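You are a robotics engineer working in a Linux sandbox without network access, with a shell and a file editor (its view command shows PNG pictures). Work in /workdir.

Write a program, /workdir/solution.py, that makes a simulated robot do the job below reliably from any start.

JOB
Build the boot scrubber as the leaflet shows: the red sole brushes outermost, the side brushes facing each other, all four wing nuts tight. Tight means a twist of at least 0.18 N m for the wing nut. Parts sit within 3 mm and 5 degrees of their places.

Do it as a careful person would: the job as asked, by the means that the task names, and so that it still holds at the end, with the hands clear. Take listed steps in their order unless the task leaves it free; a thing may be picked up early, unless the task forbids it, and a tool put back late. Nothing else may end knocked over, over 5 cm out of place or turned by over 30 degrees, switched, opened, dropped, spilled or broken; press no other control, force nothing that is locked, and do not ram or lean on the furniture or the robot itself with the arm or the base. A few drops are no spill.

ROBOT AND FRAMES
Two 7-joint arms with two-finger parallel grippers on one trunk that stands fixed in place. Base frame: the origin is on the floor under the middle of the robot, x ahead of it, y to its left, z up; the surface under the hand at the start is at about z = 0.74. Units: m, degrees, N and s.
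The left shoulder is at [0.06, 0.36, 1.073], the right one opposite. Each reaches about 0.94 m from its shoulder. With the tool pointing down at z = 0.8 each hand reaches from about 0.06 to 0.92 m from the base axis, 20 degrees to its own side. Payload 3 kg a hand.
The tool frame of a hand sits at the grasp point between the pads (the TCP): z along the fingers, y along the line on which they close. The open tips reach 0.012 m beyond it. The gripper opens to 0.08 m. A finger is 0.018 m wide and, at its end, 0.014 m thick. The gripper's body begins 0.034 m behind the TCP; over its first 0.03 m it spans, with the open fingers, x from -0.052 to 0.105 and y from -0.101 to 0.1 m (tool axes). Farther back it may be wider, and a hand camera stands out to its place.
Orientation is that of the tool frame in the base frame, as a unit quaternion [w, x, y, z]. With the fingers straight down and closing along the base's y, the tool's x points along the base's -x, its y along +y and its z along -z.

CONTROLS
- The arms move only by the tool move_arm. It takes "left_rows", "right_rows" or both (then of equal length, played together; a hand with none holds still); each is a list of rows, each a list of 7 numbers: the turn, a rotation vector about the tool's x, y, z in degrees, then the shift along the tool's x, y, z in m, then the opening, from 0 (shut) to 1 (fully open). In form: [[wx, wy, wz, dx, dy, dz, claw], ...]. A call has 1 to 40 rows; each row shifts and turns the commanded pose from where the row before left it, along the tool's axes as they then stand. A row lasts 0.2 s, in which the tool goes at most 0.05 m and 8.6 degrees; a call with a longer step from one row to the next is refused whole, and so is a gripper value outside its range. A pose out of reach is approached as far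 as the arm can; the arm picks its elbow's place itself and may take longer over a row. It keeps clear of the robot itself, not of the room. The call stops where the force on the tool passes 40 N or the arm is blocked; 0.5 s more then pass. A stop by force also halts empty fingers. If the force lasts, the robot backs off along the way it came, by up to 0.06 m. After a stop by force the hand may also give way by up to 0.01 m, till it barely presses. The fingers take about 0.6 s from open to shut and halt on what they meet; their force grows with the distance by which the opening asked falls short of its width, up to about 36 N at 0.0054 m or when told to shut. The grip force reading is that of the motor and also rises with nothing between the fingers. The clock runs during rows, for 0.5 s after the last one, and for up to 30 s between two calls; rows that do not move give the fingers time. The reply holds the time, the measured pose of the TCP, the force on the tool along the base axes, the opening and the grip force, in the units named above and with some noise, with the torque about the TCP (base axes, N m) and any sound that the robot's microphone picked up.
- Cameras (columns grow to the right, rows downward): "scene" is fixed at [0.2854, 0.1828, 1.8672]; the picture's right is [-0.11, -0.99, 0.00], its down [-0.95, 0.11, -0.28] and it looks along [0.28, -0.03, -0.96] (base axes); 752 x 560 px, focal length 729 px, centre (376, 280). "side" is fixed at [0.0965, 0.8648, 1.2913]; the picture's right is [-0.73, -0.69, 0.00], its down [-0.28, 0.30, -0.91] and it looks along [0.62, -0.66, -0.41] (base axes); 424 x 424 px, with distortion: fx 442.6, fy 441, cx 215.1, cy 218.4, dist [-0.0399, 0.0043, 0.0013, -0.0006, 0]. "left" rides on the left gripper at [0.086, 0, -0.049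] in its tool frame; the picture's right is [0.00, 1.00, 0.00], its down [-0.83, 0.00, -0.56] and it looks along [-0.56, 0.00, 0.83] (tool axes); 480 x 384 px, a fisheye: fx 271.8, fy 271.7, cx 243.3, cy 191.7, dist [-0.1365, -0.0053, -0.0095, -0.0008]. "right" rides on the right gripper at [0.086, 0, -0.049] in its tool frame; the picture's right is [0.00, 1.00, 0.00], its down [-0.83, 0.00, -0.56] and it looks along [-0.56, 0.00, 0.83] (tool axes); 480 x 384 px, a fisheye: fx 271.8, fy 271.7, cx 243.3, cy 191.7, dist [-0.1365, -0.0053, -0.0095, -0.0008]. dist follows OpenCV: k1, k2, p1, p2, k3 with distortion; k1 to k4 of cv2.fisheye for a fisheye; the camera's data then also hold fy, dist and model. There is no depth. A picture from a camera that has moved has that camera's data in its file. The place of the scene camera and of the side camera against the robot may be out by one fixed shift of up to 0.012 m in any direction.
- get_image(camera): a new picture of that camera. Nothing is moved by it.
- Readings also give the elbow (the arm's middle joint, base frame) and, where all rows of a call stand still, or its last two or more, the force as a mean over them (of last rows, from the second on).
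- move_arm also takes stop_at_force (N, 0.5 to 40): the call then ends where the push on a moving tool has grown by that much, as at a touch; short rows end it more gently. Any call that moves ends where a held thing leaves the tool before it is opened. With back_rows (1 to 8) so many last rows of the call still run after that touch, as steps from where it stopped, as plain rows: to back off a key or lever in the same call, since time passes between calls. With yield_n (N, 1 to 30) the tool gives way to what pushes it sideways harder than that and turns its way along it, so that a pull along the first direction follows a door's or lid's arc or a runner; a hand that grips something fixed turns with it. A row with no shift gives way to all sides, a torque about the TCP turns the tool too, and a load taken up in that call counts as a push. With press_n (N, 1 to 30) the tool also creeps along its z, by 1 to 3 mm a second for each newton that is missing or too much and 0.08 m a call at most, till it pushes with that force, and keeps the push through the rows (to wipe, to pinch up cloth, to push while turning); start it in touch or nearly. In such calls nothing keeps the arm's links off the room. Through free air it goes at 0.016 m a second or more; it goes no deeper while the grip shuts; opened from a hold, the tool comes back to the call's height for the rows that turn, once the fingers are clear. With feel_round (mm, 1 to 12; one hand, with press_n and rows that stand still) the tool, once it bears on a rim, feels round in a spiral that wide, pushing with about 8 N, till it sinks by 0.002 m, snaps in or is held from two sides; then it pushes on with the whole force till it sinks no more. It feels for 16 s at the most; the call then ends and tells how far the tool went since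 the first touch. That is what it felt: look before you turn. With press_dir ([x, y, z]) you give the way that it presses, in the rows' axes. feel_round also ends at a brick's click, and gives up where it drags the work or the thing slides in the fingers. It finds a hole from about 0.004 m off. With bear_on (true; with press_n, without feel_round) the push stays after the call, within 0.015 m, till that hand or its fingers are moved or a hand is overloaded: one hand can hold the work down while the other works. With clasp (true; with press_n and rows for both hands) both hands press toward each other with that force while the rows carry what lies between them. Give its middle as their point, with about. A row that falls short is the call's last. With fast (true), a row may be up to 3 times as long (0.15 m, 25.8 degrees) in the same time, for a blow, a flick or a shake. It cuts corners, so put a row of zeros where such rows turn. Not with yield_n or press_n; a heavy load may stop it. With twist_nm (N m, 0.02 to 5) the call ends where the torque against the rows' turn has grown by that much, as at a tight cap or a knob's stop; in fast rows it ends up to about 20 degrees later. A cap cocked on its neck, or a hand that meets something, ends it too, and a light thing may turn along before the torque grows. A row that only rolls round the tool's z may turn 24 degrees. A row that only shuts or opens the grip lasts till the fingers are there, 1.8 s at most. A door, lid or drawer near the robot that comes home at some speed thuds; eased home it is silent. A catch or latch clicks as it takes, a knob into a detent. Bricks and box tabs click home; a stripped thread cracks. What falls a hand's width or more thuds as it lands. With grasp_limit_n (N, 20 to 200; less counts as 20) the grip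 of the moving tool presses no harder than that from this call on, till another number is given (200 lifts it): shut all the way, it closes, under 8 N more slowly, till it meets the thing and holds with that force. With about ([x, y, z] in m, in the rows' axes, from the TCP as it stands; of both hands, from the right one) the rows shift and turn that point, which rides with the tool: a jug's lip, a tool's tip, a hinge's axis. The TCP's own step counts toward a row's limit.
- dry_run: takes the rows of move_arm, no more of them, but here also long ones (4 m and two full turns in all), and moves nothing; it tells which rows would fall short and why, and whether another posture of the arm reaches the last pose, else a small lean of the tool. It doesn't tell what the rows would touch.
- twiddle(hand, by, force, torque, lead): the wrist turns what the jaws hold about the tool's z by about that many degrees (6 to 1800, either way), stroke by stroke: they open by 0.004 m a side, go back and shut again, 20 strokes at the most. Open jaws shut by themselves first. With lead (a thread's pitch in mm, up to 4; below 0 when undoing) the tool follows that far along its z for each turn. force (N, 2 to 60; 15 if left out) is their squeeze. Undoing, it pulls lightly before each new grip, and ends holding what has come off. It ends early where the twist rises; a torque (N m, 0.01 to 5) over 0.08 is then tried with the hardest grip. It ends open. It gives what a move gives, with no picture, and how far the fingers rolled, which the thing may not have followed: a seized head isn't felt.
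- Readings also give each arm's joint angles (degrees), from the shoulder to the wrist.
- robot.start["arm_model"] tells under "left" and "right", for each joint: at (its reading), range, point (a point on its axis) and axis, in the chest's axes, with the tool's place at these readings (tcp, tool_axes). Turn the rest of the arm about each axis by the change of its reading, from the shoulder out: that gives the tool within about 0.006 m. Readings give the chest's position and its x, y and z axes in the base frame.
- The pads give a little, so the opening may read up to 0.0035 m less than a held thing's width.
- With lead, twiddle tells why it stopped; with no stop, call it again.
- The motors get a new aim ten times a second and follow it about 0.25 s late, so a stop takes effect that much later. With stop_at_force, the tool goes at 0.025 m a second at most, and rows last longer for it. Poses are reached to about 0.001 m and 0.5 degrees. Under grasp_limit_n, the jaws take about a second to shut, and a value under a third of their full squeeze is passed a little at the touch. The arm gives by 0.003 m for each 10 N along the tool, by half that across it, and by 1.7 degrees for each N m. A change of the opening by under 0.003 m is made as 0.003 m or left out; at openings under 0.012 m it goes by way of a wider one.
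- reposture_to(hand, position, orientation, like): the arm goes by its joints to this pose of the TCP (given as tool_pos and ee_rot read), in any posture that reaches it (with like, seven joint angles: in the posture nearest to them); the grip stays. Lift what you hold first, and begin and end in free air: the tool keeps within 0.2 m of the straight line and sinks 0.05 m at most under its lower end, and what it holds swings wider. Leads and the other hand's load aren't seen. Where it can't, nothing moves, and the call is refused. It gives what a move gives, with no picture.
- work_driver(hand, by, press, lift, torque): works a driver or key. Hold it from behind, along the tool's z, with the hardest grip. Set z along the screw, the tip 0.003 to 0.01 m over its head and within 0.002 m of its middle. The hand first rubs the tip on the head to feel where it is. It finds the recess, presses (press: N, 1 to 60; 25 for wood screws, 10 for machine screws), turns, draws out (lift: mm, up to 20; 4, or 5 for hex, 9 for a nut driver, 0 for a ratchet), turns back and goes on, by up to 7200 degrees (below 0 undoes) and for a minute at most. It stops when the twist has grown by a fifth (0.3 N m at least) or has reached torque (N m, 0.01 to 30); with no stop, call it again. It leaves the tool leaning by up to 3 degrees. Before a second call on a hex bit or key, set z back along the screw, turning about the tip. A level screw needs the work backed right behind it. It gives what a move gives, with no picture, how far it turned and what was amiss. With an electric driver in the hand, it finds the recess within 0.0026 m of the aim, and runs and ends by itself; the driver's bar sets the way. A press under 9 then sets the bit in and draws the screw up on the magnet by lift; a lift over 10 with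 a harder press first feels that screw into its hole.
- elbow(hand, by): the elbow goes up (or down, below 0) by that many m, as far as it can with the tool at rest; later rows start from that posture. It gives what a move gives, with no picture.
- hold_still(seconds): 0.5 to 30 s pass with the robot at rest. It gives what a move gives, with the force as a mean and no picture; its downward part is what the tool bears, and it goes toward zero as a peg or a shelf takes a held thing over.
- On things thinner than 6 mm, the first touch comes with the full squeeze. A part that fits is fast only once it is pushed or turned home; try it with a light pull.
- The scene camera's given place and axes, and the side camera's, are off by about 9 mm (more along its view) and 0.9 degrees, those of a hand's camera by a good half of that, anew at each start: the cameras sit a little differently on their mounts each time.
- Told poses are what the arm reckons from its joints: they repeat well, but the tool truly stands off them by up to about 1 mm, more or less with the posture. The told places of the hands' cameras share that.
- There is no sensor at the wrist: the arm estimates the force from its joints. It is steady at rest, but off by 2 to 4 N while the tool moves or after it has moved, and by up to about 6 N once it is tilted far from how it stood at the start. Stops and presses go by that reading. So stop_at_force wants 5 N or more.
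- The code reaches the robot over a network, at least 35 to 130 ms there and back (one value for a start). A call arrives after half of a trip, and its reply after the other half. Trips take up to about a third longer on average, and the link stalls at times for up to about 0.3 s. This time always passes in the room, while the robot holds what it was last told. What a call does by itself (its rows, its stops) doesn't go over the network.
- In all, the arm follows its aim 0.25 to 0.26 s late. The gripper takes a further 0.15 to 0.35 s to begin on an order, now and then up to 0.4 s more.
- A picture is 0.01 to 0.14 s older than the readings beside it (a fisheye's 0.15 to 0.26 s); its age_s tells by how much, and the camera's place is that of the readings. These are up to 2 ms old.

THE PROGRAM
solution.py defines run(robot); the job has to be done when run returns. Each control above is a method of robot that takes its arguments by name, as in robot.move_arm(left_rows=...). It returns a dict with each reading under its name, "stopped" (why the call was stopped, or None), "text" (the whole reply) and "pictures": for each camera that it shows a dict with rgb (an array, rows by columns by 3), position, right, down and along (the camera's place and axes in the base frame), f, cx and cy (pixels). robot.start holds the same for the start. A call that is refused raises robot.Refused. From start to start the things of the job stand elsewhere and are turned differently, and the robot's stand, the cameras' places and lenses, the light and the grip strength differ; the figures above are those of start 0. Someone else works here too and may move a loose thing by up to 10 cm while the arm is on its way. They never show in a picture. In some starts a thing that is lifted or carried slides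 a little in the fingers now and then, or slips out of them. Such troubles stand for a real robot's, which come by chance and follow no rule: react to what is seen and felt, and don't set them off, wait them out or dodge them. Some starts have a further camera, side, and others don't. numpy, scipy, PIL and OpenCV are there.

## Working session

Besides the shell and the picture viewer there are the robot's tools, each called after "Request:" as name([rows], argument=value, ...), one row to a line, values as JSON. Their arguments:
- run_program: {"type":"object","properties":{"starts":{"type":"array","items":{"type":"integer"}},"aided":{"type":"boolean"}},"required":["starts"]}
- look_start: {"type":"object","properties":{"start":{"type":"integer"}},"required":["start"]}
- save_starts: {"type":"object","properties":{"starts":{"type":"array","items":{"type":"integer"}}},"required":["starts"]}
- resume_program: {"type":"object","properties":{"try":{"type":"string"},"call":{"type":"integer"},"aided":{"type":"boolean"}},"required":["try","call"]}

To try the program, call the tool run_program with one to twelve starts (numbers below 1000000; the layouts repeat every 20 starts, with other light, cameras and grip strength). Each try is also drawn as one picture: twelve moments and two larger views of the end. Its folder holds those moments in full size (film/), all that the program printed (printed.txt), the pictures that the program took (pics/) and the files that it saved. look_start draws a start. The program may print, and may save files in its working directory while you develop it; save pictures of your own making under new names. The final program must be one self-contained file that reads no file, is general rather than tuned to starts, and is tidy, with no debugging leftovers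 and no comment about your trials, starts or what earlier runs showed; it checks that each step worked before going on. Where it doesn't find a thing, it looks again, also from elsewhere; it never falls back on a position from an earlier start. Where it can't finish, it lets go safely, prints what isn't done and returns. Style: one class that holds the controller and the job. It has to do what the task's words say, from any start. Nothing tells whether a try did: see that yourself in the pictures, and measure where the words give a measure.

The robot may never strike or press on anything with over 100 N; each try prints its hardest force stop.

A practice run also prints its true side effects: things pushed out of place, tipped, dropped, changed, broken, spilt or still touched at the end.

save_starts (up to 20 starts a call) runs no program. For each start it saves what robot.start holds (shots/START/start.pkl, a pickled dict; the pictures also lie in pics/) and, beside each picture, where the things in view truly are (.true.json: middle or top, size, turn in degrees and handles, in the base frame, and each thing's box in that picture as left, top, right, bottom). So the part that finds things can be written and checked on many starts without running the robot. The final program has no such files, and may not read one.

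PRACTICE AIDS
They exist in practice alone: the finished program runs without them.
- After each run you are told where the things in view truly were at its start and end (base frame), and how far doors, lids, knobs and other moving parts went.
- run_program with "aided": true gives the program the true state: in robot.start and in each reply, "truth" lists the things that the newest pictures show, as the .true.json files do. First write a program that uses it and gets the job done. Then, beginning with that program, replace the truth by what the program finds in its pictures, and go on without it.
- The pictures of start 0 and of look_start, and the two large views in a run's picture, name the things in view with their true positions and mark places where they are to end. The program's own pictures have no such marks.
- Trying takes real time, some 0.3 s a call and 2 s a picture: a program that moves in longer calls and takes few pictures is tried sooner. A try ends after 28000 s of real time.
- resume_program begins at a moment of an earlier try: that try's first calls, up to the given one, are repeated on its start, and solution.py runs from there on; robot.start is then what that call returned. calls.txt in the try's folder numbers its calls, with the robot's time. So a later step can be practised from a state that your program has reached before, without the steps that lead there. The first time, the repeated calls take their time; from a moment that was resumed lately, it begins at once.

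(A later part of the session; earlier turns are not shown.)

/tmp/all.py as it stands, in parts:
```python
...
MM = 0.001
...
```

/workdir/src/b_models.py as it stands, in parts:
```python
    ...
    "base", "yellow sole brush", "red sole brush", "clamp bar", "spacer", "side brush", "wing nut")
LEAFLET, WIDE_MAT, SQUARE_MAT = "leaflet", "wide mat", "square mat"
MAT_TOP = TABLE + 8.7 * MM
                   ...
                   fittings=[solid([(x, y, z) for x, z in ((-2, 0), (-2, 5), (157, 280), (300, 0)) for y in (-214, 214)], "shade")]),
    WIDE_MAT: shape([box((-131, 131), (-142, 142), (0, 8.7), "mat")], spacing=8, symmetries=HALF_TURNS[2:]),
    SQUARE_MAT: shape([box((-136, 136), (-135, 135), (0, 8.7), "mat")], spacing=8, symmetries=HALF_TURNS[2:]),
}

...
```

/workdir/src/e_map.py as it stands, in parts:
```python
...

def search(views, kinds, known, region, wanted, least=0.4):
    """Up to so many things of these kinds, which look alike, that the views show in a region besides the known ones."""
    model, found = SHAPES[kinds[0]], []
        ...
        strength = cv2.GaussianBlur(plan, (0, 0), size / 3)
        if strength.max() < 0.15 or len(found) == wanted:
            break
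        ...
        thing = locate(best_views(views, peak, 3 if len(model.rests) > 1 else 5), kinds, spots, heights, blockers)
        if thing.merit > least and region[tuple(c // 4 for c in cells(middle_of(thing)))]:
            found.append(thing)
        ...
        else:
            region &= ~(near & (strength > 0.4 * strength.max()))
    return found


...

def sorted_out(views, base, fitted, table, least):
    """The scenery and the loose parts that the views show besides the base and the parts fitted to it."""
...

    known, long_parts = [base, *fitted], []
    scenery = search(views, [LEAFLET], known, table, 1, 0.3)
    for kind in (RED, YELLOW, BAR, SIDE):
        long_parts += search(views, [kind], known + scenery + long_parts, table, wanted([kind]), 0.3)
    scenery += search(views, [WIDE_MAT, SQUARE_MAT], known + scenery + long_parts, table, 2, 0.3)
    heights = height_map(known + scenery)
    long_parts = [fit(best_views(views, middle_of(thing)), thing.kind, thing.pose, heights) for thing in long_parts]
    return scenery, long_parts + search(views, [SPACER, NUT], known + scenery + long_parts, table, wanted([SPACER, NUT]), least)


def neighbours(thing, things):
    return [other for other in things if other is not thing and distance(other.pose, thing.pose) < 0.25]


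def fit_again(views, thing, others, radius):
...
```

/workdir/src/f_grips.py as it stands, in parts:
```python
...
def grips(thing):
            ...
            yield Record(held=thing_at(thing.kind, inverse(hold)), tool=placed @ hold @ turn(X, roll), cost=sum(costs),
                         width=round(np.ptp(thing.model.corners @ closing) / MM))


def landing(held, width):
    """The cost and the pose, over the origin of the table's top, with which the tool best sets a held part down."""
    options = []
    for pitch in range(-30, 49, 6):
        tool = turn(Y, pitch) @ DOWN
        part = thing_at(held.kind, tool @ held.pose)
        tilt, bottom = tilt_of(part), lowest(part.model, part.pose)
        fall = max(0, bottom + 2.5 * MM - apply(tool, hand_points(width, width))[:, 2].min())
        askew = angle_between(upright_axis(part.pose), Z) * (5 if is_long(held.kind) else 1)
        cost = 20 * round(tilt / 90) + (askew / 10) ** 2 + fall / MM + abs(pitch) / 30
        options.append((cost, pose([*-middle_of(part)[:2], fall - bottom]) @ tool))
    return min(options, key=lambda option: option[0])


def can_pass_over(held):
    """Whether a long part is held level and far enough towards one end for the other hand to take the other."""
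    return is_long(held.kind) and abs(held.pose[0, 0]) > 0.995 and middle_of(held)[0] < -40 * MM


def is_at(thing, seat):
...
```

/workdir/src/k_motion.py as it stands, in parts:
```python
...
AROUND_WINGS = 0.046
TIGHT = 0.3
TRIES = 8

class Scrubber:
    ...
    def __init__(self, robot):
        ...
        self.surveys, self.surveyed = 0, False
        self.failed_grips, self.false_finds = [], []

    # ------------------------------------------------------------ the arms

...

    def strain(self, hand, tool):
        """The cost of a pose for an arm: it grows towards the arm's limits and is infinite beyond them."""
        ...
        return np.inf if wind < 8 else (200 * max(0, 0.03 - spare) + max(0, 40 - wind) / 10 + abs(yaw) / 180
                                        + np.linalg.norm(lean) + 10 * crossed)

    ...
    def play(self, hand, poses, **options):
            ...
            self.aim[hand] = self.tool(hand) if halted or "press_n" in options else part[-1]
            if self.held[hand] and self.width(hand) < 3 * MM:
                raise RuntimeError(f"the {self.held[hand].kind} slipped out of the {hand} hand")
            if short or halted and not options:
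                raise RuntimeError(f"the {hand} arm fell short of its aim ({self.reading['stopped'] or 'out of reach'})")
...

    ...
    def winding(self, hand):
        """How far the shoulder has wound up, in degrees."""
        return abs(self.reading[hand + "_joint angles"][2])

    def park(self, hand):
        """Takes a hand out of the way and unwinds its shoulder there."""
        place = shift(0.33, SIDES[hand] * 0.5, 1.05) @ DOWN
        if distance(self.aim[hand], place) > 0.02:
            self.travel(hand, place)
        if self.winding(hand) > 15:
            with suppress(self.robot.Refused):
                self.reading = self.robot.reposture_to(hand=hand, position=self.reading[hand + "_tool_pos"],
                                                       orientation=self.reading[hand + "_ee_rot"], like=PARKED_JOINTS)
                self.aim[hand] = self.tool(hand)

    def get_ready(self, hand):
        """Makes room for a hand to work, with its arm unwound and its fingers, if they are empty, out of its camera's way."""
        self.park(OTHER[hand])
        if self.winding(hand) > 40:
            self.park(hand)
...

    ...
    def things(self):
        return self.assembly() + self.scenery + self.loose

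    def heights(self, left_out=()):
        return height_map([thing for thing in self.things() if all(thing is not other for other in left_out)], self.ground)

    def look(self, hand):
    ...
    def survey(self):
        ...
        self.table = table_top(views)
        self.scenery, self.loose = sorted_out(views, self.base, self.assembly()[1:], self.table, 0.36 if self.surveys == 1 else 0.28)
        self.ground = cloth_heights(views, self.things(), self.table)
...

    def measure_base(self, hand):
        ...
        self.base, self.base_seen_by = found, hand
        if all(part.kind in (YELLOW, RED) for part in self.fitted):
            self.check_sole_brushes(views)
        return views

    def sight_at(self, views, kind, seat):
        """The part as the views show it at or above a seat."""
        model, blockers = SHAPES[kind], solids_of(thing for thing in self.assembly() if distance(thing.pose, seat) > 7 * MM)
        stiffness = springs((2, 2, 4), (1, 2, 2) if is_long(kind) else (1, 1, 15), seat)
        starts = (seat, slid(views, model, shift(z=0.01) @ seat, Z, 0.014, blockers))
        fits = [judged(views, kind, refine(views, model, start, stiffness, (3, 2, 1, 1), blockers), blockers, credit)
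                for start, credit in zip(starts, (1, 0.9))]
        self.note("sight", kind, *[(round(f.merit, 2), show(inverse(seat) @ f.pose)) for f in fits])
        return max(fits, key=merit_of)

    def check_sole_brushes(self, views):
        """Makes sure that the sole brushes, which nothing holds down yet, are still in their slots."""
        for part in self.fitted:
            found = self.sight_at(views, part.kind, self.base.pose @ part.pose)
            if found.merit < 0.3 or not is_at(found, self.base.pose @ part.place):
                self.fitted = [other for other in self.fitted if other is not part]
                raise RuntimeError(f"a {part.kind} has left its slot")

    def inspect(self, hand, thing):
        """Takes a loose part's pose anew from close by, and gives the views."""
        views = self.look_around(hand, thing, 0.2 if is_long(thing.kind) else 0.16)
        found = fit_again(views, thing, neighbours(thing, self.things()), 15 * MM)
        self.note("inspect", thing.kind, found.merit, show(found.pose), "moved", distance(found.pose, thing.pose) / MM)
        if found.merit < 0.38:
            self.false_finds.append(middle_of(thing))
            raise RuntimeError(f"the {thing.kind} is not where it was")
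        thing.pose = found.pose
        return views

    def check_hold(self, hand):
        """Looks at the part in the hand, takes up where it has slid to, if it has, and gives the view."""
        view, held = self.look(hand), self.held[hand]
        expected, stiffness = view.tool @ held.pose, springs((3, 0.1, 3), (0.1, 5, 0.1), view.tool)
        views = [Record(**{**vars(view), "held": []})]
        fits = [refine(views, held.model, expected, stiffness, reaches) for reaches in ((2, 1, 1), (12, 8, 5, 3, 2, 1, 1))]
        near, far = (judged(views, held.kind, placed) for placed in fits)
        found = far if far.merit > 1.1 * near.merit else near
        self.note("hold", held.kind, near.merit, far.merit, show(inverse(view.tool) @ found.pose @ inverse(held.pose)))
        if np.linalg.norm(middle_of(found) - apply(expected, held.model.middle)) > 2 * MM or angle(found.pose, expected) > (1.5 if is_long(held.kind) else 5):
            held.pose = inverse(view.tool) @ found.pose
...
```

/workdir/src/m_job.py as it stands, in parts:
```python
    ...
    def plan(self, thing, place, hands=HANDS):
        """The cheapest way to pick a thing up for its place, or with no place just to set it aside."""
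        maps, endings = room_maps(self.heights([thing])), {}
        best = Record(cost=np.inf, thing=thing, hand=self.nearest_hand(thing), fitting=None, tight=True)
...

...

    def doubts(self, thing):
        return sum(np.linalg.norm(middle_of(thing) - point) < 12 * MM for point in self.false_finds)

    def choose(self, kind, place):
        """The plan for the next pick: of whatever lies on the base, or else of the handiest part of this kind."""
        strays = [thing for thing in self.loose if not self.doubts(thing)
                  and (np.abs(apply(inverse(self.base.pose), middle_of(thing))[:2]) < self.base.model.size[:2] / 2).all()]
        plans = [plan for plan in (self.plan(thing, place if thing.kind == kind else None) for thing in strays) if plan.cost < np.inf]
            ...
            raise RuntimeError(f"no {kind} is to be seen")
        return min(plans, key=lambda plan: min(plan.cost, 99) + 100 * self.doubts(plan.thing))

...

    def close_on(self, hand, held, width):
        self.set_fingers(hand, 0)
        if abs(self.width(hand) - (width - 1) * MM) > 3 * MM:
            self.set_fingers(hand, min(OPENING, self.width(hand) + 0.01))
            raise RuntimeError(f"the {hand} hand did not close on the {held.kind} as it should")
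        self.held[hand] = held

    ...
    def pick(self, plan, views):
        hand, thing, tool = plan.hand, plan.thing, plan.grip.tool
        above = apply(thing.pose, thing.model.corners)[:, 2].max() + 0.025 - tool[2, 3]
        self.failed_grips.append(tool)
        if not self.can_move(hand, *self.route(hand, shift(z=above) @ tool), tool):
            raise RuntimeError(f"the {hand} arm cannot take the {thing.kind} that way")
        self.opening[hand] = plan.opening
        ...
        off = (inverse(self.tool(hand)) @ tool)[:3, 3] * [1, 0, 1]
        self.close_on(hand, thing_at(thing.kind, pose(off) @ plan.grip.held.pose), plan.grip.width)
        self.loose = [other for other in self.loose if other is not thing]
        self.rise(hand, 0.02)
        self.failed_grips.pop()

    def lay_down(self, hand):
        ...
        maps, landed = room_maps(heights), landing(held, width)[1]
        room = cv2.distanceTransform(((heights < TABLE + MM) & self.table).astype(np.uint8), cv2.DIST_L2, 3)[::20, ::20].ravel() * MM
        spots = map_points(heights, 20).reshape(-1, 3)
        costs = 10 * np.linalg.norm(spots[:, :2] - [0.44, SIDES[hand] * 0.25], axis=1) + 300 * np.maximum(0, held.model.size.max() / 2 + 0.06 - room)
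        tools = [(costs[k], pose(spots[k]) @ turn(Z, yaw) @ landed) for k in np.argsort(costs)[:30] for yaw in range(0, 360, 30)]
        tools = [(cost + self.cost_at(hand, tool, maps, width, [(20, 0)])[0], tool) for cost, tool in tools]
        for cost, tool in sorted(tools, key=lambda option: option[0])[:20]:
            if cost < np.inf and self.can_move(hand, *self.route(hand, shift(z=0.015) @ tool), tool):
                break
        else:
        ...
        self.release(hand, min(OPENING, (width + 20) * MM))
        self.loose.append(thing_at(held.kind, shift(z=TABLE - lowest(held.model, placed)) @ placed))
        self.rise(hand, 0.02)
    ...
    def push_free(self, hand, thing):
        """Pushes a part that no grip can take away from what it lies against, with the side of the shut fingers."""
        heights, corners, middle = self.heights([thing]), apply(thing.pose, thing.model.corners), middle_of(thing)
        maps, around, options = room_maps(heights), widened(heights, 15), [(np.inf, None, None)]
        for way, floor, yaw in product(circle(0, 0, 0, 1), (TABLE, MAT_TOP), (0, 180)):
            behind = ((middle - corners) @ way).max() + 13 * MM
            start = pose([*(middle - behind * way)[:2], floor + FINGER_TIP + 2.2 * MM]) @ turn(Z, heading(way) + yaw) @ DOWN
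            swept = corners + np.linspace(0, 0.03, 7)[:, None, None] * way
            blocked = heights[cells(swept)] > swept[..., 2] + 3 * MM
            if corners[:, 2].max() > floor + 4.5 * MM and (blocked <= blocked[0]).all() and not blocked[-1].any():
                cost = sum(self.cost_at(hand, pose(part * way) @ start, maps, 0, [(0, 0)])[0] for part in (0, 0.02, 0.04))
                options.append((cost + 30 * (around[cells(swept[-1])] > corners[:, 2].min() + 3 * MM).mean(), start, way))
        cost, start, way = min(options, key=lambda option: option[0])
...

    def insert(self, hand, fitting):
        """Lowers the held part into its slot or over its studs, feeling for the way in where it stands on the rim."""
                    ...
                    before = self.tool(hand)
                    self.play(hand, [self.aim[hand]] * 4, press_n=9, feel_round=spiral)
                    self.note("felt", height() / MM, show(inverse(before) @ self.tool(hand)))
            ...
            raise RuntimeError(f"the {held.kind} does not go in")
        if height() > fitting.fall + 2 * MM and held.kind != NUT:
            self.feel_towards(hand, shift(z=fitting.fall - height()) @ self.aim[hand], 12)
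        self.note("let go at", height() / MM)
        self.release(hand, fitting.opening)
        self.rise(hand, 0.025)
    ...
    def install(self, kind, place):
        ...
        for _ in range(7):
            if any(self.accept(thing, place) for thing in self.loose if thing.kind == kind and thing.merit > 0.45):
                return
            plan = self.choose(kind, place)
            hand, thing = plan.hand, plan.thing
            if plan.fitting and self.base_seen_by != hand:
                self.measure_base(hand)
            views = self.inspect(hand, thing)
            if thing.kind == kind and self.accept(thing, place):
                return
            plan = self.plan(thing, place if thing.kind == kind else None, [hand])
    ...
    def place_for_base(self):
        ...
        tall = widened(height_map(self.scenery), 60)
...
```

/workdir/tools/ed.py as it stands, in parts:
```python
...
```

View /workdir/v/a.png

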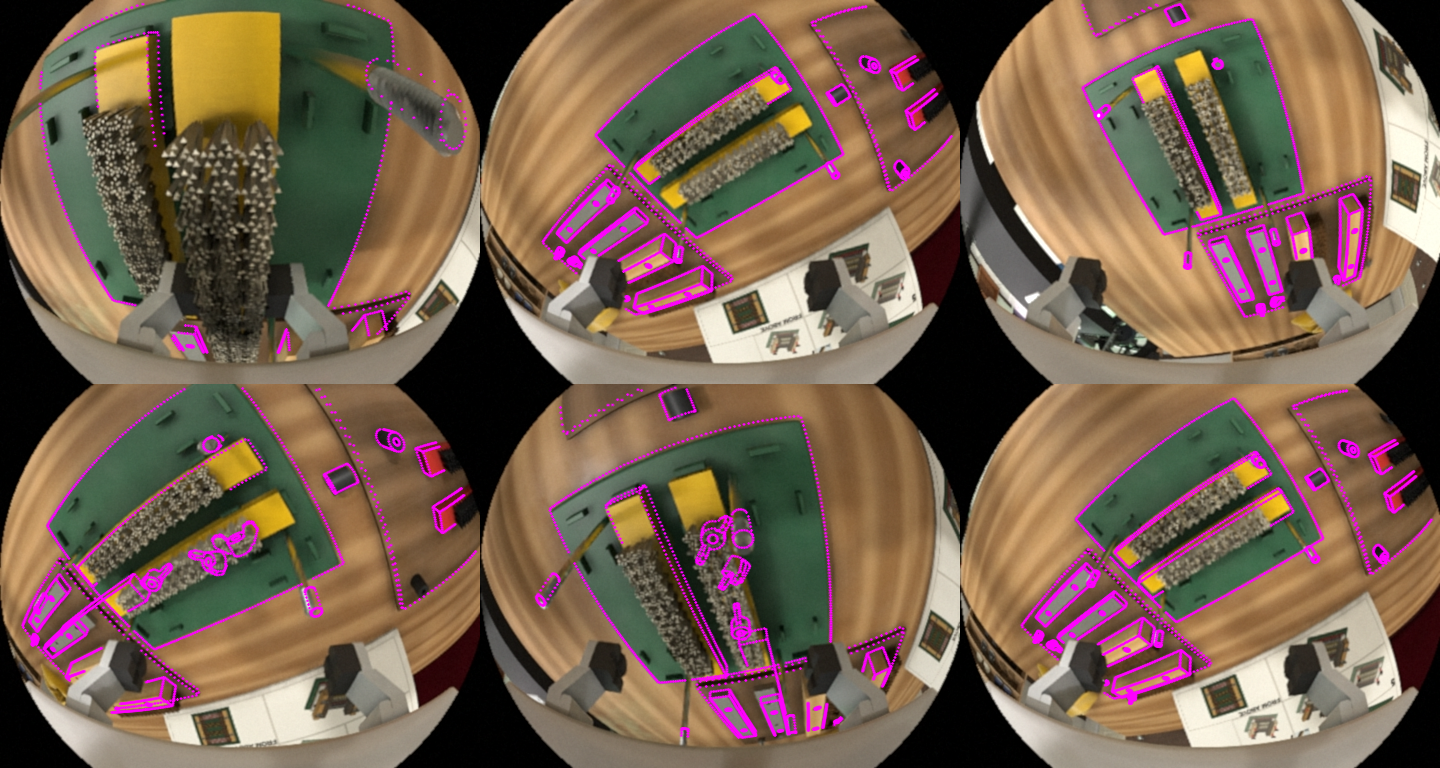

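```bash
cd /workdir; cat > /tmp/a.py <<'E'
exec(open('/workdir/tools/dev.py').read())
import collections
res=collections.defaultdict(list)
for run in sys.argv[1:]:
    L=load(run); S=states(run)
    ks=[k for k in range(len(L)-1) if L[k]['tag']=='measure_base' and L[k+1]['tag']=='measure_base' and L[k+1]['call']==L[k]['call']+2]
    for k in ks:
        nxt=[x for x in S if x['call']>=L[k+1]['call']]
        if not nxt: continue
        s=state_at(S,L[k]['call']); n=state_at([nxt[0]],1e9)
        V=[view_at(L,j,s) for j in (k,k+1)]
        new=n.fitted[len(s.fitted):]
        parts=new or (n.fitted if len(n.fitted)<=4 else [])
        for p in parts:
            seat=n.base.pose@p.pose; model=SHAPES[p.kind]
            bl=solids_of(t for t in n.assembly if distance(t.pose,seat)>7*MM)
            row=[]
            for off in (np.eye(4),shift(z=-.004),shift(z=-.008),shift(z=-.004)@turn(Y,2.4)):
                st=seat@off
                con=judged(V,p.kind,refine(V,model,st,springs((1,1,.05),(.05,.05,1 if is_long(p.kind) else 15),st),(2,1,1),bl),bl)
                stiff=springs((2,2,4),(1,2,2) if is_long(p.kind) else (1,1,15),st)
                fr=max((judged(V,p.kind,refine(V,model,a,stiff,(3,2,1,1),bl),bl) for a in (st,slid(V,model,shift(z=.01)@st,Z,.014,bl))),key=merit_of)
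                row+=[con.merit,con.merit/fr.merit,is_at(fr,st)]
            res[p.kind].append(row)
pickle.dump(dict(res),open('/tmp/r_%s.pkl'%sys.argv[1],'wb'))
E
python /tmp/a.py 013_start3 013_start4 013_start5 013_start7 & python /tmp/a.py 013_start8 013_start16 013_start17 013_start19; wait
python - <<'E'
import pickle,numpy as np
np.set_printoptions(precision=2,suppress=True,linewidth=200)
a,b=[pickle.load(open(f'/tmp/r_013_start{i}.pkl','rb')) for i in (3,8)]
for k in a:
    R=np.array(a[k]+b[k],float); print(k,len(R))
    for j,n in enumerate(('true','-4','-8','tilt')): print('  ',n,'merit',np.percentile(R[:,3*j],[0,10,50,90,100]),'ratio',np.percentile(R[:,3*j+1],[0,10,50,90,100]),'free at seat',R[:,3*j+2].mean().round(2))
E
```

```text
yellow sole brush 85
   true merit [0.29 0.5  0.63 0.75 0.78] ratio [0.93 0.96 0.99 1.   1.03] free at seat 0.96
   -4 merit [0.24 0.43 0.58 0.68 0.71] ratio [0.7  0.79 0.89 0.97 1.06] free at seat 0.12
   -8 merit [0.16 0.39 0.52 0.58 0.66] ratio [0.47 0.66 0.77 0.94 1.01] free at seat 0.0
   tilt merit [0.21 0.48 0.58 0.67 0.69] ratio [0.61 0.83 0.9  0.96 1.03] free at seat 0.16
red sole brush 65
   true merit [0.44 0.53 0.65 0.7  0.73] ratio [0.85 0.95 0.98 1.   1.03] free at seat 0.89
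   -4 merit [0.38 0.46 0.57 0.64 0.7 ] ratio [0.74 0.77 0.89 0.96 1.01] free at seat 0.2
   -8 merit [0.33 0.41 0.52 0.57 0.67] ratio [0.69 0.71 0.76 0.9  0.95] free at seat 0.0
   tilt merit [0.42 0.51 0.59 0.63 0.7 ] ratio [0.77 0.84 0.89 0.97 1.02] free at seat 0.11
clamp bar 9
   true merit [0.71 0.79 0.87 0.88 0.89] ratio [0.99 0.99 1.   1.   1.  ] free at seat 1.0
   -4 merit [0.68 0.69 0.77 0.81 0.83] ratio [0.81 0.87 0.9  0.94 0.97] free at seat 0.33
   -8 merit [0.24 0.49 0.62 0.68 0.71] ratio [0.33 0.59 0.75 0.78 0.79] free at seat 0.0
   tilt merit [0.68 0.69 0.76 0.8  0.82] ratio [0.83 0.87 0.89 0.93 0.96] free at seat 0.0
spacer 32
   true merit [0.58 0.61 0.64 0.7  0.72] ratio [0.96 0.97 0.99 1.01 1.03] free at seat 1.0
   -4 merit [0.52 0.57 0.61 0.64 0.67] ratio [0.84 0.86 0.93 0.97 1.  ] free at seat 0.38
   -8 merit [0.46 0.5  0.55 0.6  0.63] ratio [0.66 0.78 0.85 0.9  0.93] free at seat 0.0
   tilt merit [0.51 0.56 0.59 0.63 0.68] ratio [0.8  0.85 0.93 0.97 1.02] free at seat 0.34
side brush 15
   true merit [0.55 0.57 0.64 0.7  0.71] ratio [0.95 0.96 0.98 1.   1.03] free at seat 1.0
   -4 merit [0.48 0.49 0.56 0.67 0.69] ratio [0.77 0.82 0.86 0.95 0.96] free at seat 0.47
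   -8 merit [0.28 0.31 0.44 0.49 0.61] ratio [0.41 0.44 0.7  0.83 0.84] free at seat 0.0
   tilt merit [0.51 0.51 0.56 0.67 0.7 ] ratio [0.81 0.83 0.89 0.95 0.96] free at seat 0.0
wing nut 25
   true merit [0.57 0.59 0.63 0.69 0.7 ] ratio [0.98 0.99 1.   1.   1.01] free at seat 1.0
   -4 merit [0.3  0.37 0.51 0.61 0.65] ratio [0.5  0.63 0.82 0.89 0.95] free at seat 1.0
   -8 merit [0.16 0.17 0.24 0.53 0.55] ratio [0.25 0.29 0.41 0.79 0.84] free at seat 0.44
   tilt merit [0.28 0.39 0.52 0.6  0.64] ratio [0.46 0.64 0.81 0.88 0.93] free at seat 1.0
```

```bash
cd /workdir; for s in 4 5 7 16; do echo == $s; grep "probe\|twiddle\|built" runs/013_start$s/out.txt | sed 's/the twist at the wrist rose to the torque asked for/TQ/; s/array//g; s/np.float64//g' | awk '/probe/{ if ($5 ~ /^[0-9]$/) printf "%s ", $6; else printf "\nprobe: "; next} /twiddle/{sub(/^[0-9]* c[0-9]* p[0-9]* twiddle /,""); printf "%s | ", substr($0,1,110); next} {print}'; echo; done | cut -c1-1500
```

```text
== 4
None 720.0 6 [([0.477, 0.089, 0.845], 154.0, [0.836, 0.855])] | TQ 228.0 5 [([0.477, 0.089, 0.845], -59.0, [0.835, 0.854])] | None 720.0 5 [([0.499, 0.179, 0.846], 75.0, [0.837, 0.856])] | TQ 540.0 7 [([0.498, 0.179, 0.845], -98.0, [0.836, 0.854])] | None 720.0 5 [([0.642, 0.05, 0.845], 20.0, [0.836, 0.854])] | TQ 153.0 5 [([0.642, 0.049, 0.845], -108.0, [0.835, 0.854])] | TQ 680.0 6 [] | TQ 98.0 4 [([0.477, 0.09, 0.845], -80.0, [0.835, 0.854])] | TQ 98.0 4 [([0.498, 0.179, 0.845], -121.0, [0.836, 0.854])] | TQ 97.0 4 [([0.642, 0.05, 0.845], -124.0, [0.835, 0.854])] | TQ 98.0 4 [] | The boot scrubber is built.

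probe: 0.27 0.07 -0.07 0.29 0.38 
probe: 0.04 0.06 0.08 0.43 
== 5
None 720.0 5 [([0.581, 0.035, 0.847], 141.0, [0.837, 0.856])] | it turns too hard, or the strokes slip, at about 0.28 N m 680.0 7 [([0.581, 0.035, 0.845], -170.0, [0.835, 0.8 | TQ 241.0 8 [([0.58, 0.034, 0.845], 153.0, [0.835, 0.854])] | None 720.0 5 [([0.672, 0.037, 0.846], -103.0, [0.836, 0.855])] | None 720.0 6 [([0.671, 0.038, 0.846], -134.0, [0.836, 0.855])] | TQ 256.0 6 [([0.671, 0.038, 0.845], 25.0, [0.836, 0.854])] | None 720.0 5 [] | None 720.0 5 [] | TQ 381.0 7 [] | None 720.0 5 [([0.676, -0.133, 0.846], -56.0, [0.837, 0.855])] | None 720.0 5 [([0.676, -0.133, 0.845], -5.0, [0.836, 0.854])] | TQ 95.0 3 [([0.676, -0.133, 0.845], -100.0, [0.835, 0.854])] | TQ 22.0 2 [([0.579, 0.033, 0.845], 156.0, [0.835, 0.854])] | TQ 23.0 2 [([0.671, 0.036, 0.845], 20.0, [0.836, 0.854])] | TQ 98.0 4 [] | None 378.0 9 [([0.676, -0.134, 0.845], -63.0, [0.836, 0.854])] | TQ 266.0 8 [([0.676, -0.134, 0.845], -39.0, [0.836, 0.854])] | The boot scrubber is built.

probe: 0.09 0.07 0.01 0.73 
probe: 0.11 -0.01 0.07 0.37 
== 7
None 720.0 5 [([0.583, 0.106, 0.845], 85.0, [0.836, 0.855])] | TQ 299.0 9 [([0.583, 0.106, 0.845], 153.0, [0.835, 0.854])] | TQ 679.0 8 [([0.675, 0.104, 0.845], -150.0, [0.836, 0.854])] | None 720.0 5 [([0.579, -0.065, 0.846], -50.0, [0.836, 0.855])] | TQ 355.0 5 [([0.579, -0.065, 0.845], -21.0, [0.835, 0.854])] | it turns too hard, or the strokes slip, at about 0.26 N m 464.0 7 [] | TQ 97.0 4 [] | TQ 98.0 4 [([0.583, 0.105, 0.845], 136.0, [0.835, 0.854])] | TQ 98.0 4 [([0.675, 0.103, 0.845], -171.0, [0.836, 0.854])] | TQ 98.0 4 [([0.579, -0.065, 0.845], -42.0, [0.835, 0.854])] | TQ 66.0 2 [] | The boot scrubber is built.

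probe: 0.13 -0.06 0.21 0.29 0.31 1.24 
probe: 0.15 0.05 -0.03 0.35 
== 16
it turns too hard, or the strokes slip, at about 0.20 N m 464.0 5 [([0.54, -0.001, 0.845], 44.0, [0.835, 0.854 | TQ 83.0 3 [([0.54, -0.001, 0.845], -43.0, [0.835, 0.854])] | TQ 410.0 5 [] | it turns too hard, or the strokes slip, at about 0.16 N m 680.0 5 [([0.56, -0.171, 0.845], -111.0, [0.836, 0.8 | TQ 64.0 3 [([0.56, -0.171, 0.845], -155.0, [0.835, 0.854])] | TQ 324.0 5 [([0.65, -0.16, 0.845], 18.0, [0.836, 0.854])] | TQ 22.0 2 [([0.539, -0.002, 0.845], -42.0, [0.835, 0.854])] | TQ 215.0 7 [] | TQ 22.0 2 [([0.559, -0.171, 0.845], -165.0, [0.835, 0.854])] | TQ 98.0 4 [([0.65, -0.16, 0.845], -2.0, [0.836, 0.854])] | The boot scrubber is built.

probe: 0.06 0.0 0.0 0.58 
probe: 0.11 0.04 0.01 0.36 
```

```bash
cd /workdir; for s in 4 5 7 16; do echo == $s; grep "probe" runs/013_start$s/out.txt | sed 's/array//g; s/np.float64//g' | awk '{$1="";$2="";$3="";$4="";print}' | sed 's/\[(\[[-0-9., ]*\],//; s/, \[0.8.*//' | tr '\n' ';' ; echo; done; grep twiddle runs/013_start7/calls2.txt | sed -n 1,3p | cut -c1-420
```

```text
== 4
     -80.0;    1 0.27 0.013  -80.0;    2 0.07 0.014  -80.0;    3 -0.07 0.014  -80.0;    4 0.29 0.014  -87.0;    5 0.38 0.014  -97.0;     -121.0;    1 0.04 0.014  -121.0;    2 0.06 0.014  -121.0;    3 0.08 0.014  -121.0;    4 0.43 0.014  -129.0;
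== 5
     156.0;    1 0.09 0.014  156.0;    2 0.07 0.014  156.0;    3 0.01 0.014  156.0;    4 0.73 0.014  150.0;     20.0;    1 0.11 0.014  20.0;    2 -0.01 0.014  20.0;    3 0.07 0.014  20.0;    4 0.37 0.014  12.0;
== 7
     136.0;    1 0.13 0.014  136.0;    2 -0.06 0.014  136.0;    3 0.21 0.014  136.0;    4 0.29 0.014  128.0;    5 0.31 0.014  118.0;    6 1.24 0.015  115.0;     -171.0;    1 0.15 0.014  -172.0;    2 0.05 0.014  -172.0;    3 -0.03 0.014  -172.0;    4 0.35 0.014  -178.0;
== 16
     -42.0;    1 0.06 0.014  -42.0;    2 0.0 0.014  -42.0;    3 0.0 0.014  -42.0;    4 0.58 0.017  -43.0;    [];    1 0.11 0.014 [];    2 0.04 0.014 [];    3 0.01 0.014 [];    4 0.36 0.015 [];
434 927.4 twiddle r 0 {'hand': 'right', 'by': 720, 'lead': 1.0, 'torque': 0.3} [0.5833, 0.1049, 0.8499] w 0.043 0.0 F [-0.7, 0.0, 0.7] T [-0.15, -0.04, -0.14]  {'fingers rolled': 720.0, 'strokes': 5}
437 997.3 twiddle r 0 {'hand': 'right', 'by': 720, 'lead': 1.0, 'torque': 0.3} [0.5824, 0.1052, 0.8522] w 0.0435 0.0 F [-1.6, -0.1, 0.9] T [-0.07, -0.1, -0.03] the twist at the wrist rose to the torque asked for {'fingers rolled': 299.0, 'strokes': 9}
521 1240.5 twiddle r 0 {'hand': 'right', 'by': 720, 'lead': 1.0, 'torque': 0.3} [0.6744, 0.1028, 0.8485] w 0.043 0.2 F [-1.4, 0.2, 1.7] T [-0.05, -0.17, -0.22] the twist at the wrist rose to the torque asked for {'fingers rolled': 679.0, 'strokes': 8}
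```

```bash
cd /workdir; cp -r src /tmp/src_013; cat > /tmp/e.py <<'E'
exec(open('/workdir/tools/ed.py').read())
sub('src/b_models.py',
('LEAFLET, WIDE_MAT, SQUARE_MAT = "leaflet", "wide mat", "square mat"','LEAFLET, MAT = "leaflet", "mat"'),
('''    WIDE_MAT: shape([box((-131, 131), (-142, 142), (0, 8.7), "mat")], spacing=8, symmetries=HALF_TURNS[2:]),
    SQUARE_MAT: shape([box((-136, 136), (-135, 135), (0, 8.7), "mat")], spacing=8, symmetries=HALF_TURNS[2:]),
''','''    MAT: shape([box((-142, 142), (-135.5, 135.5), (0, 8.7), "mat")], spacing=8, symmetries=HALF_TURNS[2:]),
'''))
sub('src/e_map.py',
('def search(views, kinds, known, region, wanted, least=0.4):\n    """Up to so many things of these kinds, which look alike, that the views show in a region besides the known ones."""',
 'def search(views, kinds, known, region, wanted):\n    """The likeliest so many things of these kinds, which look alike, that the views show in a region besides the known ones."""'),
('if strength.max() < 0.15 or len(found) == wanted:','if strength.max() < 0.15 or sum(thing.merit > 0.5 for thing in found) == wanted:'),
('if thing.merit > least and region','if thing.merit > 0.2 and region'),
('''            region &= ~(near & (strength > 0.4 * strength.max()))
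    return found''','''            region &= ~(near & (strength > 0.4 * strength.max()))
    return sorted(found, key=merit_of, reverse=True)[:wanted]'''),
('def sorted_out(views, base, fitted, table, least):','def sorted_out(views, base, fitted, table):'),
('known, table, 1, 0.3)','known, table, 1)'),
('wanted([kind]), 0.3)','wanted([kind]))'),
('[WIDE_MAT, SQUARE_MAT], known + scenery + long_parts, table, 2, 0.3)','[MAT], known + scenery + long_parts, table, 2)'),
('wanted([SPACER, NUT]), least)','wanted([SPACER, NUT]))'),
('''def neighbours(thing, things):
    return [other for other in things if other is not thing and distance(other.pose, thing.pose) < 0.25]
''','''def neighbours(thing, things):
    """The other things near this one that the pictures bear out."""
    return [other for other in things if other is not thing and other.merit > 0.33 and distance(other.pose, thing.pose) < 0.25]
'''))
sub('src/f_grips.py',
('''                         width=round(np.ptp(thing.model.corners @ closing) / MM))
''','''                         width=round(np.ptp(thing.model.corners @ closing) / MM))
    if not long:
        yield from sorted(pinches(thing), key=lambda grip: grip.cost)


def pinches(thing):
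    """The ways to take a small thing just as it lies, by two points of it that face each other well within the pads."""
    points = apply(thing.pose, np.vstack([thing.model.points, thing.model.corners]))
    for yaw, pitch in product(range(0, 360, 10), (0, 8, -8, 16, -16, 24, -24)):
        over = pose(middle_of(thing)) @ turn(Z, yaw) @ DOWN @ turn(Y, pitch)
        for along, depth in product(range(-9, 10, 3), range(-4, 8)):
            tool = over @ shift(along * MM, 0, depth * MM - FINGER_TIP)
            local = apply(inverse(tool), points)
            insets = np.minimum(9 * MM - np.abs(local[:, 0]), FINGER_TIP - local[:, 2]) / MM
            ends = np.flatnonzero(insets > 0)[np.argsort(local[insets > 0, 1])]
            if len(ends) > 1 and insets[ends[[0, -1]]].min() > 1.8:
                (a, b), inset = local[ends[[0, -1]]], insets[ends[[0, -1]]].min()
                if angle_between(b - a, Y) < 30 and b[1] - a[1] > 8 * MM:
                    tool = tool @ shift(y=(a[1] + b[1]) / 2)
                    yield Record(held=thing_at(thing.kind, inverse(tool) @ thing.pose), tool=tool, width=round((b[1] - a[1]) / MM),
                                 cost=11 + angle_between(b - a, Y) / 5 + 10 / inset + abs(pitch) / 10)
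'''))
sub('src/k_motion.py',
('TIGHT = 0.3\nTRIES = 8','TIGHT = 0.35\nTRIES = 12'),
('''        self.failed_grips, self.false_finds = [], []
''','''        self.failed_grips, self.false_finds = [], []
        self.unchecked_seat = None
'''),
('''    def strain(self, hand, tool):''','''    def forearm_roll(self, hand, tool):
        """About how far the forearm rolls for this pose, in degrees: far where the tool leans out as much as the forearm."""
        flange = tool[:3, 3] - WRIST_BACK * tool[:3, 2] - self.shoulder[hand]
        forearm = turn(Z, heading(flange)) @ turn(Y, 130 - 122 * np.hypot(*flange[:2]))
        _, aside, up = tool[:3, 2] @ forearm[:3, :3]
        return abs(heading((-up, aside)))

    def strain(self, hand, tool):'''),
('''                                        + np.linalg.norm(lean) + 10 * crossed)''',
 '''                                        + np.linalg.norm(lean) + 10 * crossed + np.clip(self.forearm_roll(hand, tool) - 40, 0, 70) / 8)'''),
('''            if self.held[hand] and self.width(hand) < 3 * MM:
                raise RuntimeError(f"the {self.held[hand].kind} slipped out of the {hand} hand")
''','''            if self.held[hand] and (self.width(hand) < 3 * MM or "left the tool" in (self.reading["stopped"] or "")):
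                kind, self.held[hand] = self.held[hand].kind, None
                raise RuntimeError(f"the {kind} slipped out of the {hand} hand")
'''),
('''        """How far the shoulder has wound up, in degrees."""
        return abs(self.reading[hand + "_joint angles"][2])
''','''        """How far the upper arm or the forearm has wound up, in degrees."""
        joints = np.abs(self.reading[hand + "_joint angles"])
        return max(joints[2], joints[4] - 50)
'''),
('''    def heights(self, left_out=()):
        return height_map([thing for thing in self.things() if all(thing is not other for other in left_out)], self.ground)
''','''    def heights(self, left_out=None):
        return height_map([thing for thing in self.things() if thing is not left_out], self.ground)
'''),
('return self.assembly() + self.scenery + self.loose','return self.assembly() + self.scenery + [thing for thing in self.loose if thing.merit > 0.33]'),
('self.assembly()[1:], self.table, 0.36 if self.surveys == 1 else 0.28)','self.assembly()[1:], self.table)'),
('''        if all(part.kind in (YELLOW, RED) for part in self.fitted):
            self.check_sole_brushes(views)
''',''))
between('src/k_motion.py','    def park(self, hand):','    def get_ready','''    def park(self, hand):
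        """Takes a hand out of the way and unwinds its arm; one that is caught at its joints' ends goes there by its joints."""
        place = shift(0.33, SIDES[hand] * 0.5, 1.05) @ DOWN
        if distance(self.aim[hand], place) > 0.02:
            if self.can_move(hand, *self.route(hand, place)):
                self.travel(hand, place)
            else:
                with suppress(RuntimeError):
                    self.feel_towards(hand, shift(z=max(0.01, 1.0 - self.aim[hand][2, 3])) @ self.aim[hand], 20)
        if distance(self.aim[hand], place) > 0.02 or self.winding(hand) > 15:
            with suppress(self.robot.Refused):
                self.reading = self.robot.reposture_to(hand=hand, position=place[:3, 3].tolist(), orientation=[0, 0, 1, 0], like=PARKED_JOINTS)
                self.aim[hand] = self.tool(hand)

''')
between('src/k_motion.py','    def sight_at(self','    def check_hold','''    def sight_at(self, views, kind, seat):
        """The part as the views show it: on a seat, unless it clearly fits better somewhere above that."""
        model, blockers = SHAPES[kind], solids_of(thing for thing in self.assembly() if distance(thing.pose, seat) > 7 * MM)
        spin, span = (1, 0.01) if kind in (YELLOW, RED) else (1 if is_long(kind) else 15, (TABLE + STUD_TOP + 4 * MM - seat[2, 3]) / 2)
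        fits = [judged(views, kind, refine(views, model, seat, springs((1, 1, 0.05), (0.05, 0.05, spin), seat), (2, 1, 1), blockers), blockers)]
        for start in (seat, slid(views, model, shift(z=span) @ seat, Z, span, blockers)):
            placed = refine(views, model, start, springs((2, 2, 4), (1, 2, 2 * spin), seat), (3, 2, 1, 1), blockers)
            if placed[2, 3] > seat[2, 3] - MM:
                fits.append(judged(views, kind, placed, blockers, 0.9))
        self.note("sight", kind, *[(round(f.merit, 2), show(inverse(seat) @ f.pose)) for f in fits])
        return max(fits, key=merit_of)

    def check_sole_brushes(self, views):
        """Makes sure that the sole brushes, which nothing holds down yet, are still in their slots."""
        for part in self.fitted:
            found = self.sight_at(views, part.kind, self.base.pose @ part.pose)
            if found.merit < 0.33 or not is_at(found, self.base.pose @ part.place):
                self.fitted = [other for other in self.fitted if other is not part]
                raise RuntimeError(f"a {part.kind} has left its slot")

    def inspect(self, hand, thing):
        """Takes a loose part's pose anew from close by, with that of the mat next to it, and gives the views."""
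        views = self.look_around(hand, thing, 0.2 if is_long(thing.kind) else 0.16)
        for mat in neighbours(thing, self.scenery):
            if mat.kind == MAT:
                mat.pose = refine(views, mat.model, mat.pose, springs((1, 1, 0.01), (0.01, 0.01, 0.2)), (5, 3, 2, 1), solids_of(self.loose))
        found = fit_again(views, thing, neighbours(thing, self.things()), 15 * MM)
        self.note("inspect", thing.kind, found.merit, show(found.pose), "moved", distance(found.pose, thing.pose) / MM)
        if found.merit < (0.28 if self.doubts(thing) else 0.38):
            self.false_finds.append(middle_of(thing))
            raise RuntimeError(f"the {thing.kind} is not where it was")
        thing.pose, thing.merit = found.pose, max(found.merit, 0.38)
        return views

    def doubts(self, thing):
        """How often a part has been sought in vain where this one is thought to lie."""
        return sum(np.linalg.norm(middle_of(thing) - point) < 12 * MM for point in self.false_finds)

''')
sub('src/m_job.py',
('''    def doubts(self, thing):
        return sum(np.linalg.norm(middle_of(thing) - point) < 12 * MM for point in self.false_finds)

''',''),
('maps, endings = room_maps(self.heights([thing])), {}','maps, endings = room_maps(self.heights(thing)), {}'),
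('self.heights([self.base])','self.heights(self.base)'),
('strays = [thing for thing in self.loose if not self.doubts(thing)\n','strays = [thing for thing in neighbours(self.base, self.loose) if not self.doubts(thing)\n'),
('min(plan.cost, 99) + 100 * self.doubts(plan.thing))','min(plan.cost, 99) + 100 * (self.doubts(plan.thing) + (plan.thing.merit < 0.42)))'),
('''    def close_on(self, hand, held, width):
        self.set_fingers(hand, 0)
        if abs(self.width(hand) - (width - 1) * MM) > 3 * MM:
            self.set_fingers(hand, min(OPENING, self.width(hand) + 0.01))
            raise RuntimeError(f"the {hand} hand did not close on the {held.kind} as it should")
''','''    def close_on(self, hand, held, width, leeway=3):
        """Shuts the fingers on something that should be so many mm wide."""
        self.set_fingers(hand, 0)
        if self.width(hand) < 4 * MM or abs(self.width(hand) / MM + 1 - width) > leeway:
            self.set_fingers(hand, min(OPENING, self.width(hand) + 0.01))
            raise RuntimeError(f"the {hand} hand did not close as it should")
'''),
('''        above = apply(thing.pose, thing.model.corners)[:, 2].max() + 0.025 - tool[2, 3]
        self.failed_grips.append(tool)
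        if not self.can_move(hand, *self.route(hand, shift(z=above) @ tool), tool):
''','''        points = apply(tool, hand_points(round(plan.opening / MM), 0))
        above = (widened(self.heights(), 8)[cells(points)] - points[:, 2]).max() + 13 * MM
        self.failed_grips.append(tool)
        if not self.can_move(hand, *self.route(hand, shift(z=above) @ tool), tool, shift(z=CARRYING_HEIGHT - tool[2, 3]) @ tool):
'''),
('plan.grip.held.pose), plan.grip.width)\n','plan.grip.held.pose), plan.grip.width, 3 if plan.fitting or is_long(thing.kind) else 20)\n'),
('''        room = cv2.distanceTransform(((heights < TABLE + MM) & self.table).astype(np.uint8), cv2.DIST_L2, 3)[::20, ::20].ravel() * MM
''','''        level = (heights < MAT_TOP + MM) & (widened(heights, 1) < heights + 0.1 * MM) & self.table
        room = cv2.distanceTransform(level.astype(np.uint8), cv2.DIST_L2, 3)[::20, ::20].ravel() * MM
'''),
('[0.44, SIDES[hand] * 0.25]','[0.62, SIDES[hand] * 0.28]'),
('''        tools = [(costs[k], pose(spots[k]) @ turn(Z, yaw) @ landed) for k in np.argsort(costs)[:30] for yaw in range(0, 360, 30)]
        tools = [(cost + self.cost_at(hand, tool, maps, width, [(20, 0)])[0], tool) for cost, tool in tools]
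        for cost, tool in sorted(tools, key=lambda option: option[0])[:20]:
            if cost < np.inf and self.can_move(hand, *self.route(hand, shift(z=0.015) @ tool), tool):
''','''        tools = [(k, pose(spots[k]) @ turn(Z, yaw) @ landed) for k in np.argsort(costs)[:40] for yaw in range(0, 360, 30)]
        options = [(costs[k] + self.cost_at(hand, tool, maps, width, [(20, 0)])[0], spots[k, 2], tool) for k, tool in tools]
        for cost, floor, tool in sorted(options, key=lambda option: option[0])[:20]:
            if cost < np.inf and self.can_move(hand, *self.route(hand, shift(z=0.015) @ tool), tool, shift(z=0.12) @ tool):
'''),
('shift(z=TABLE - lowest(held.model, placed))','shift(z=floor - lowest(held.model, placed))'),
('heights, corners, middle = self.heights([thing]),','heights, corners, middle = self.heights(thing),'),
('''        for way, floor, yaw in product(circle(0, 0, 0, 1), (TABLE, MAT_TOP), (0, 180)):
            behind = ((middle - corners) @ way).max() + 13 * MM
            start = pose([*(middle - behind * way)[:2], floor + FINGER_TIP + 2.2 * MM]) @ turn(Z, heading(way) + yaw) @ DOWN
''','''        for way, floor, yaw, pitch in product(circle(0, 0, 0, 1), (TABLE, MAT_TOP), range(0, 360, 90), (0, 12, -12)):
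            attitude = turn(Z, heading(way) + yaw) @ DOWN @ turn(Y, pitch)
            tips = apply(attitude, np.vstack([body.corners for body in finger_solids(0)[::3]]))
            behind = ((middle - corners) @ way).max() + (tips @ way).max() + 4 * MM
            start = pose([*(middle - behind * way)[:2], floor + 2.2 * MM - tips[:, 2].min()]) @ attitude
'''),
('''                cost = sum(self.cost_at(hand, pose(part * way) @ start, maps, 0, [(0, 0)])[0] for part in (0, 0.02, 0.04))
''','''                cost = max(self.cost_at(hand, pose(part * way) @ start, maps, 0, [(0, 0)])[0] for part in (0, 0.02, 0.04))
'''),
('press_n=9, feel_round=spiral)','press_n=7, feel_round=spiral, press_dir=(-self.aim[hand][2, :3]).tolist())'),
('''        if height() > fitting.fall + 2 * MM and held.kind != NUT:
            self.feel_towards(hand, shift(z=fitting.fall - height()) @ self.aim[hand], 12)
        self.note("let go at", height() / MM)
''','''        for _ in range(3):
            if height() > fitting.fall + 2 * MM and held.kind != NUT:
                self.rock(hand)
                self.feel_towards(hand, shift(z=fitting.fall - height()) @ self.aim[hand], 10)
                self.note("rocked", height() / MM)
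        self.note("let go at", height() / MM)
        self.unchecked_seat = shift(z=(held.kind == NUT) * THREAD) @ fitting.seat
'''),
('''    def insert(self, hand, fitting):''','''    def rock(self, hand):
        """Works the held part round under a light push, so that it slips off what it has caught on."""
        pushed = shift(z=-2 * MM) @ self.aim[hand]
        round_trip = [pose(0.8 * MM * way) @ pushed @ turn(Z, twist) for twist in (0, 0.5, -0.5) for way in circle(0, 0, 0, 1, 6)]
        self.play(hand, [self.aim[hand], pushed, *round_trip, pushed])

    def insert(self, hand, fitting):'''),
('''        self.loose = [other for other in self.loose if other is not thing]
        return True
''','''        self.loose = [other for other in self.loose if distance(other.pose, thing.pose) > 0.01]
        return True

    def check_seat(self, hand, kind, place):
        """Tells whether the part last put in sits at its place; if it hangs above that, it counts as a loose one."""
        found = self.sight_at(self.measure_base(hand), kind, self.base.pose @ self.unchecked_seat)
        if found.merit < 0.4:
            return False
        self.loose = [other for other in self.loose if distance(other.pose, found.pose) > 0.01] + [found]
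        return self.accept(found, place)
'''),
('''            if any(self.accept(thing, place) for thing in self.loose if thing.kind == kind and thing.merit > 0.45):
                return
            plan = self.choose(kind, place)
            hand, thing = plan.hand, plan.thing
            if plan.fitting and self.base_seen_by != hand:
                self.measure_base(hand)
''','''            plan = self.choose(kind, place)
            hand, thing = plan.hand, plan.thing
            if plan.fitting and kind == BAR and all(part.kind != BAR for part in self.fitted):
                self.check_sole_brushes(self.measure_base(hand))
            if plan.fitting and self.base_seen_by != hand:
                self.measure_base(hand)
'''),
)
E
python /tmp/e.py; grep -n "unchecked_seat" src/*.py; cat tools/mock.py
```

```text
src/k_motion.py:33:        self.unchecked_seat = None
src/m_job.py:264:        self.unchecked_seat = shift(z=(held.kind == NUT) * THREAD) @ fitting.seat
src/m_job.py:280:        found = self.sight_at(self.measure_base(hand), kind, self.base.pose @ self.unchecked_seat)
import sys; sys.path.insert(0,'/workdir/tools')
import dev
from dev import *
cv2.setNumThreads(1)
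class Fake:
    Refused=ValueError
    def __init__(s,i):
        load(run_of(i)); s.start=dict(load.start); s.T={}; s.w={h:.08 for h in HANDS}; s.t=0; s.want=.02
        for h in HANDS:
            w,x,y,z=s.start[h+'_ee_rot']; s.T[h]=pose(s.start[h+'_tool_pos'],Rotation.from_quat([x,y,z,w]).as_matrix())
    def reply(s):
        r=dict(stopped=None,text='',clock=s.t)
        for h in HANDS:
            x,y,z,w=Rotation.from_matrix(s.T[h][:3,:3]).as_quat(); r[h+'_ee_rot']=[w,x,y,z]; r[h+'_tool_pos']=s.T[h][:3,3].copy(); r[h+'_width']=s.w[h]; r[h+'_joint angles']=[0]*7
        r['fingers rolled']=100
        return r
    def move_arm(s,**k):
        for h in HANDS:
            rows=k.get(h+'_rows',[])
            assert len(rows)<=40
            for r in rows:
                assert np.linalg.norm(r[3:6])<=.05 and (np.linalg.norm(r[:3])<=8.6 or abs(r[2])<=24 and np.hypot(*r[:2])<1e-3),r
                s.T[h]=s.T[h]@nudge([*r[3:6],*np.radians(r[:3])]); s.t+=.2
                if r[6]>0: s.w[h]=r[6]*.08
                elif s.w[h]>s.want and len(rows)==1: s.w[h]=s.want
        s.t+=.6; return s.reply()
    def twiddle(s,**k): return dict(s.reply(),stopped='torque asked for',strokes=1)
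    def dry_run(s,**k): return dict(text='ok')
class S(Scrubber):
    def note(s,*a):
        if a[0]=='plan': s.log.append('%s%s %.0f/%.0f%s'%(s.cur[:2] if s.cur!=SIDE else 'SI',a[1][0].upper(),a[2],a[3],'' if a[6] else '*'))
        if a[0]=='push': s.log.append('PUSH %.0f %s'%(a[1],a[2]))
        if a[0]=='fetch': s.log.append(a[1][:16])
        if VERB: print(*a)
    def look(s,hand): s.robot.t+=1; return Record(tool=s.tool(hand))
    def survey(s):
        if s.base: raise SystemError('resurvey')
        K=[thing_at(k,T,m) for k,T,m in pickle.load(open(f'v/found{s.i}.pkl','rb'))]
        s.base=K[0]; s.scenery=[t for t in K[1:] if t.kind not in PLACES]; s.loose=[t for t in K if t.kind in PLACES]
        V=cviews(s.i); s.table=table_top(V); s.ground=cloth_heights(V,K,s.table); s.surveyed=True
    def measure_base(s,hand): s.base_seen_by=hand; return s.look_around(hand,s.base,.25)
    def inspect(s,hand,thing): s.cur=thing.kind; return s.look_around(hand,thing,.2 if is_long(thing.kind) else .16)
    def check_hold(s,hand): return s.look(hand)
    def close_on(s,hand,held,width): s.robot.want=(width-.5)*MM; super().close_on(hand,held,width)
    def sight_at(s,views,kind,seat): return thing_at(kind,seat)
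    def set_aside_a_neighbour(s,t):
        r=super().set_aside_a_neighbour(t); s.log.append('ASIDE%d'%r); return r
    def pass_over(s,g): s.log.append('PASS'); super().pass_over(g)
    def choose(s,kind,place):
        if not any(t.kind==kind for t in s.loose): s.loose.append(thing_at(kind,shift(.45,-.45,TABLE))); s.log.append('ADD')
        return super().choose(kind,place)
dev.refine=lambda v,m,p,*a,**k:p
dev.judged=lambda v,k,p,*a:thing_at(k,p)
dev.edge_support=lambda *a:1
VERB=sys.argv[1]=='v'
if __name__=='__main__':
  for i in map(int,sys.argv[2:]):
    r=Fake(i); s=S(r); s.i=i; s.log=[]; t0=time.process_time()
    try: s.build()
    except SystemError as e: print(e)
    print(i,'cpu %.0f sim %.0f'%(time.process_time()-t0,r.t),'|'.join(s.log),flush=True)
```

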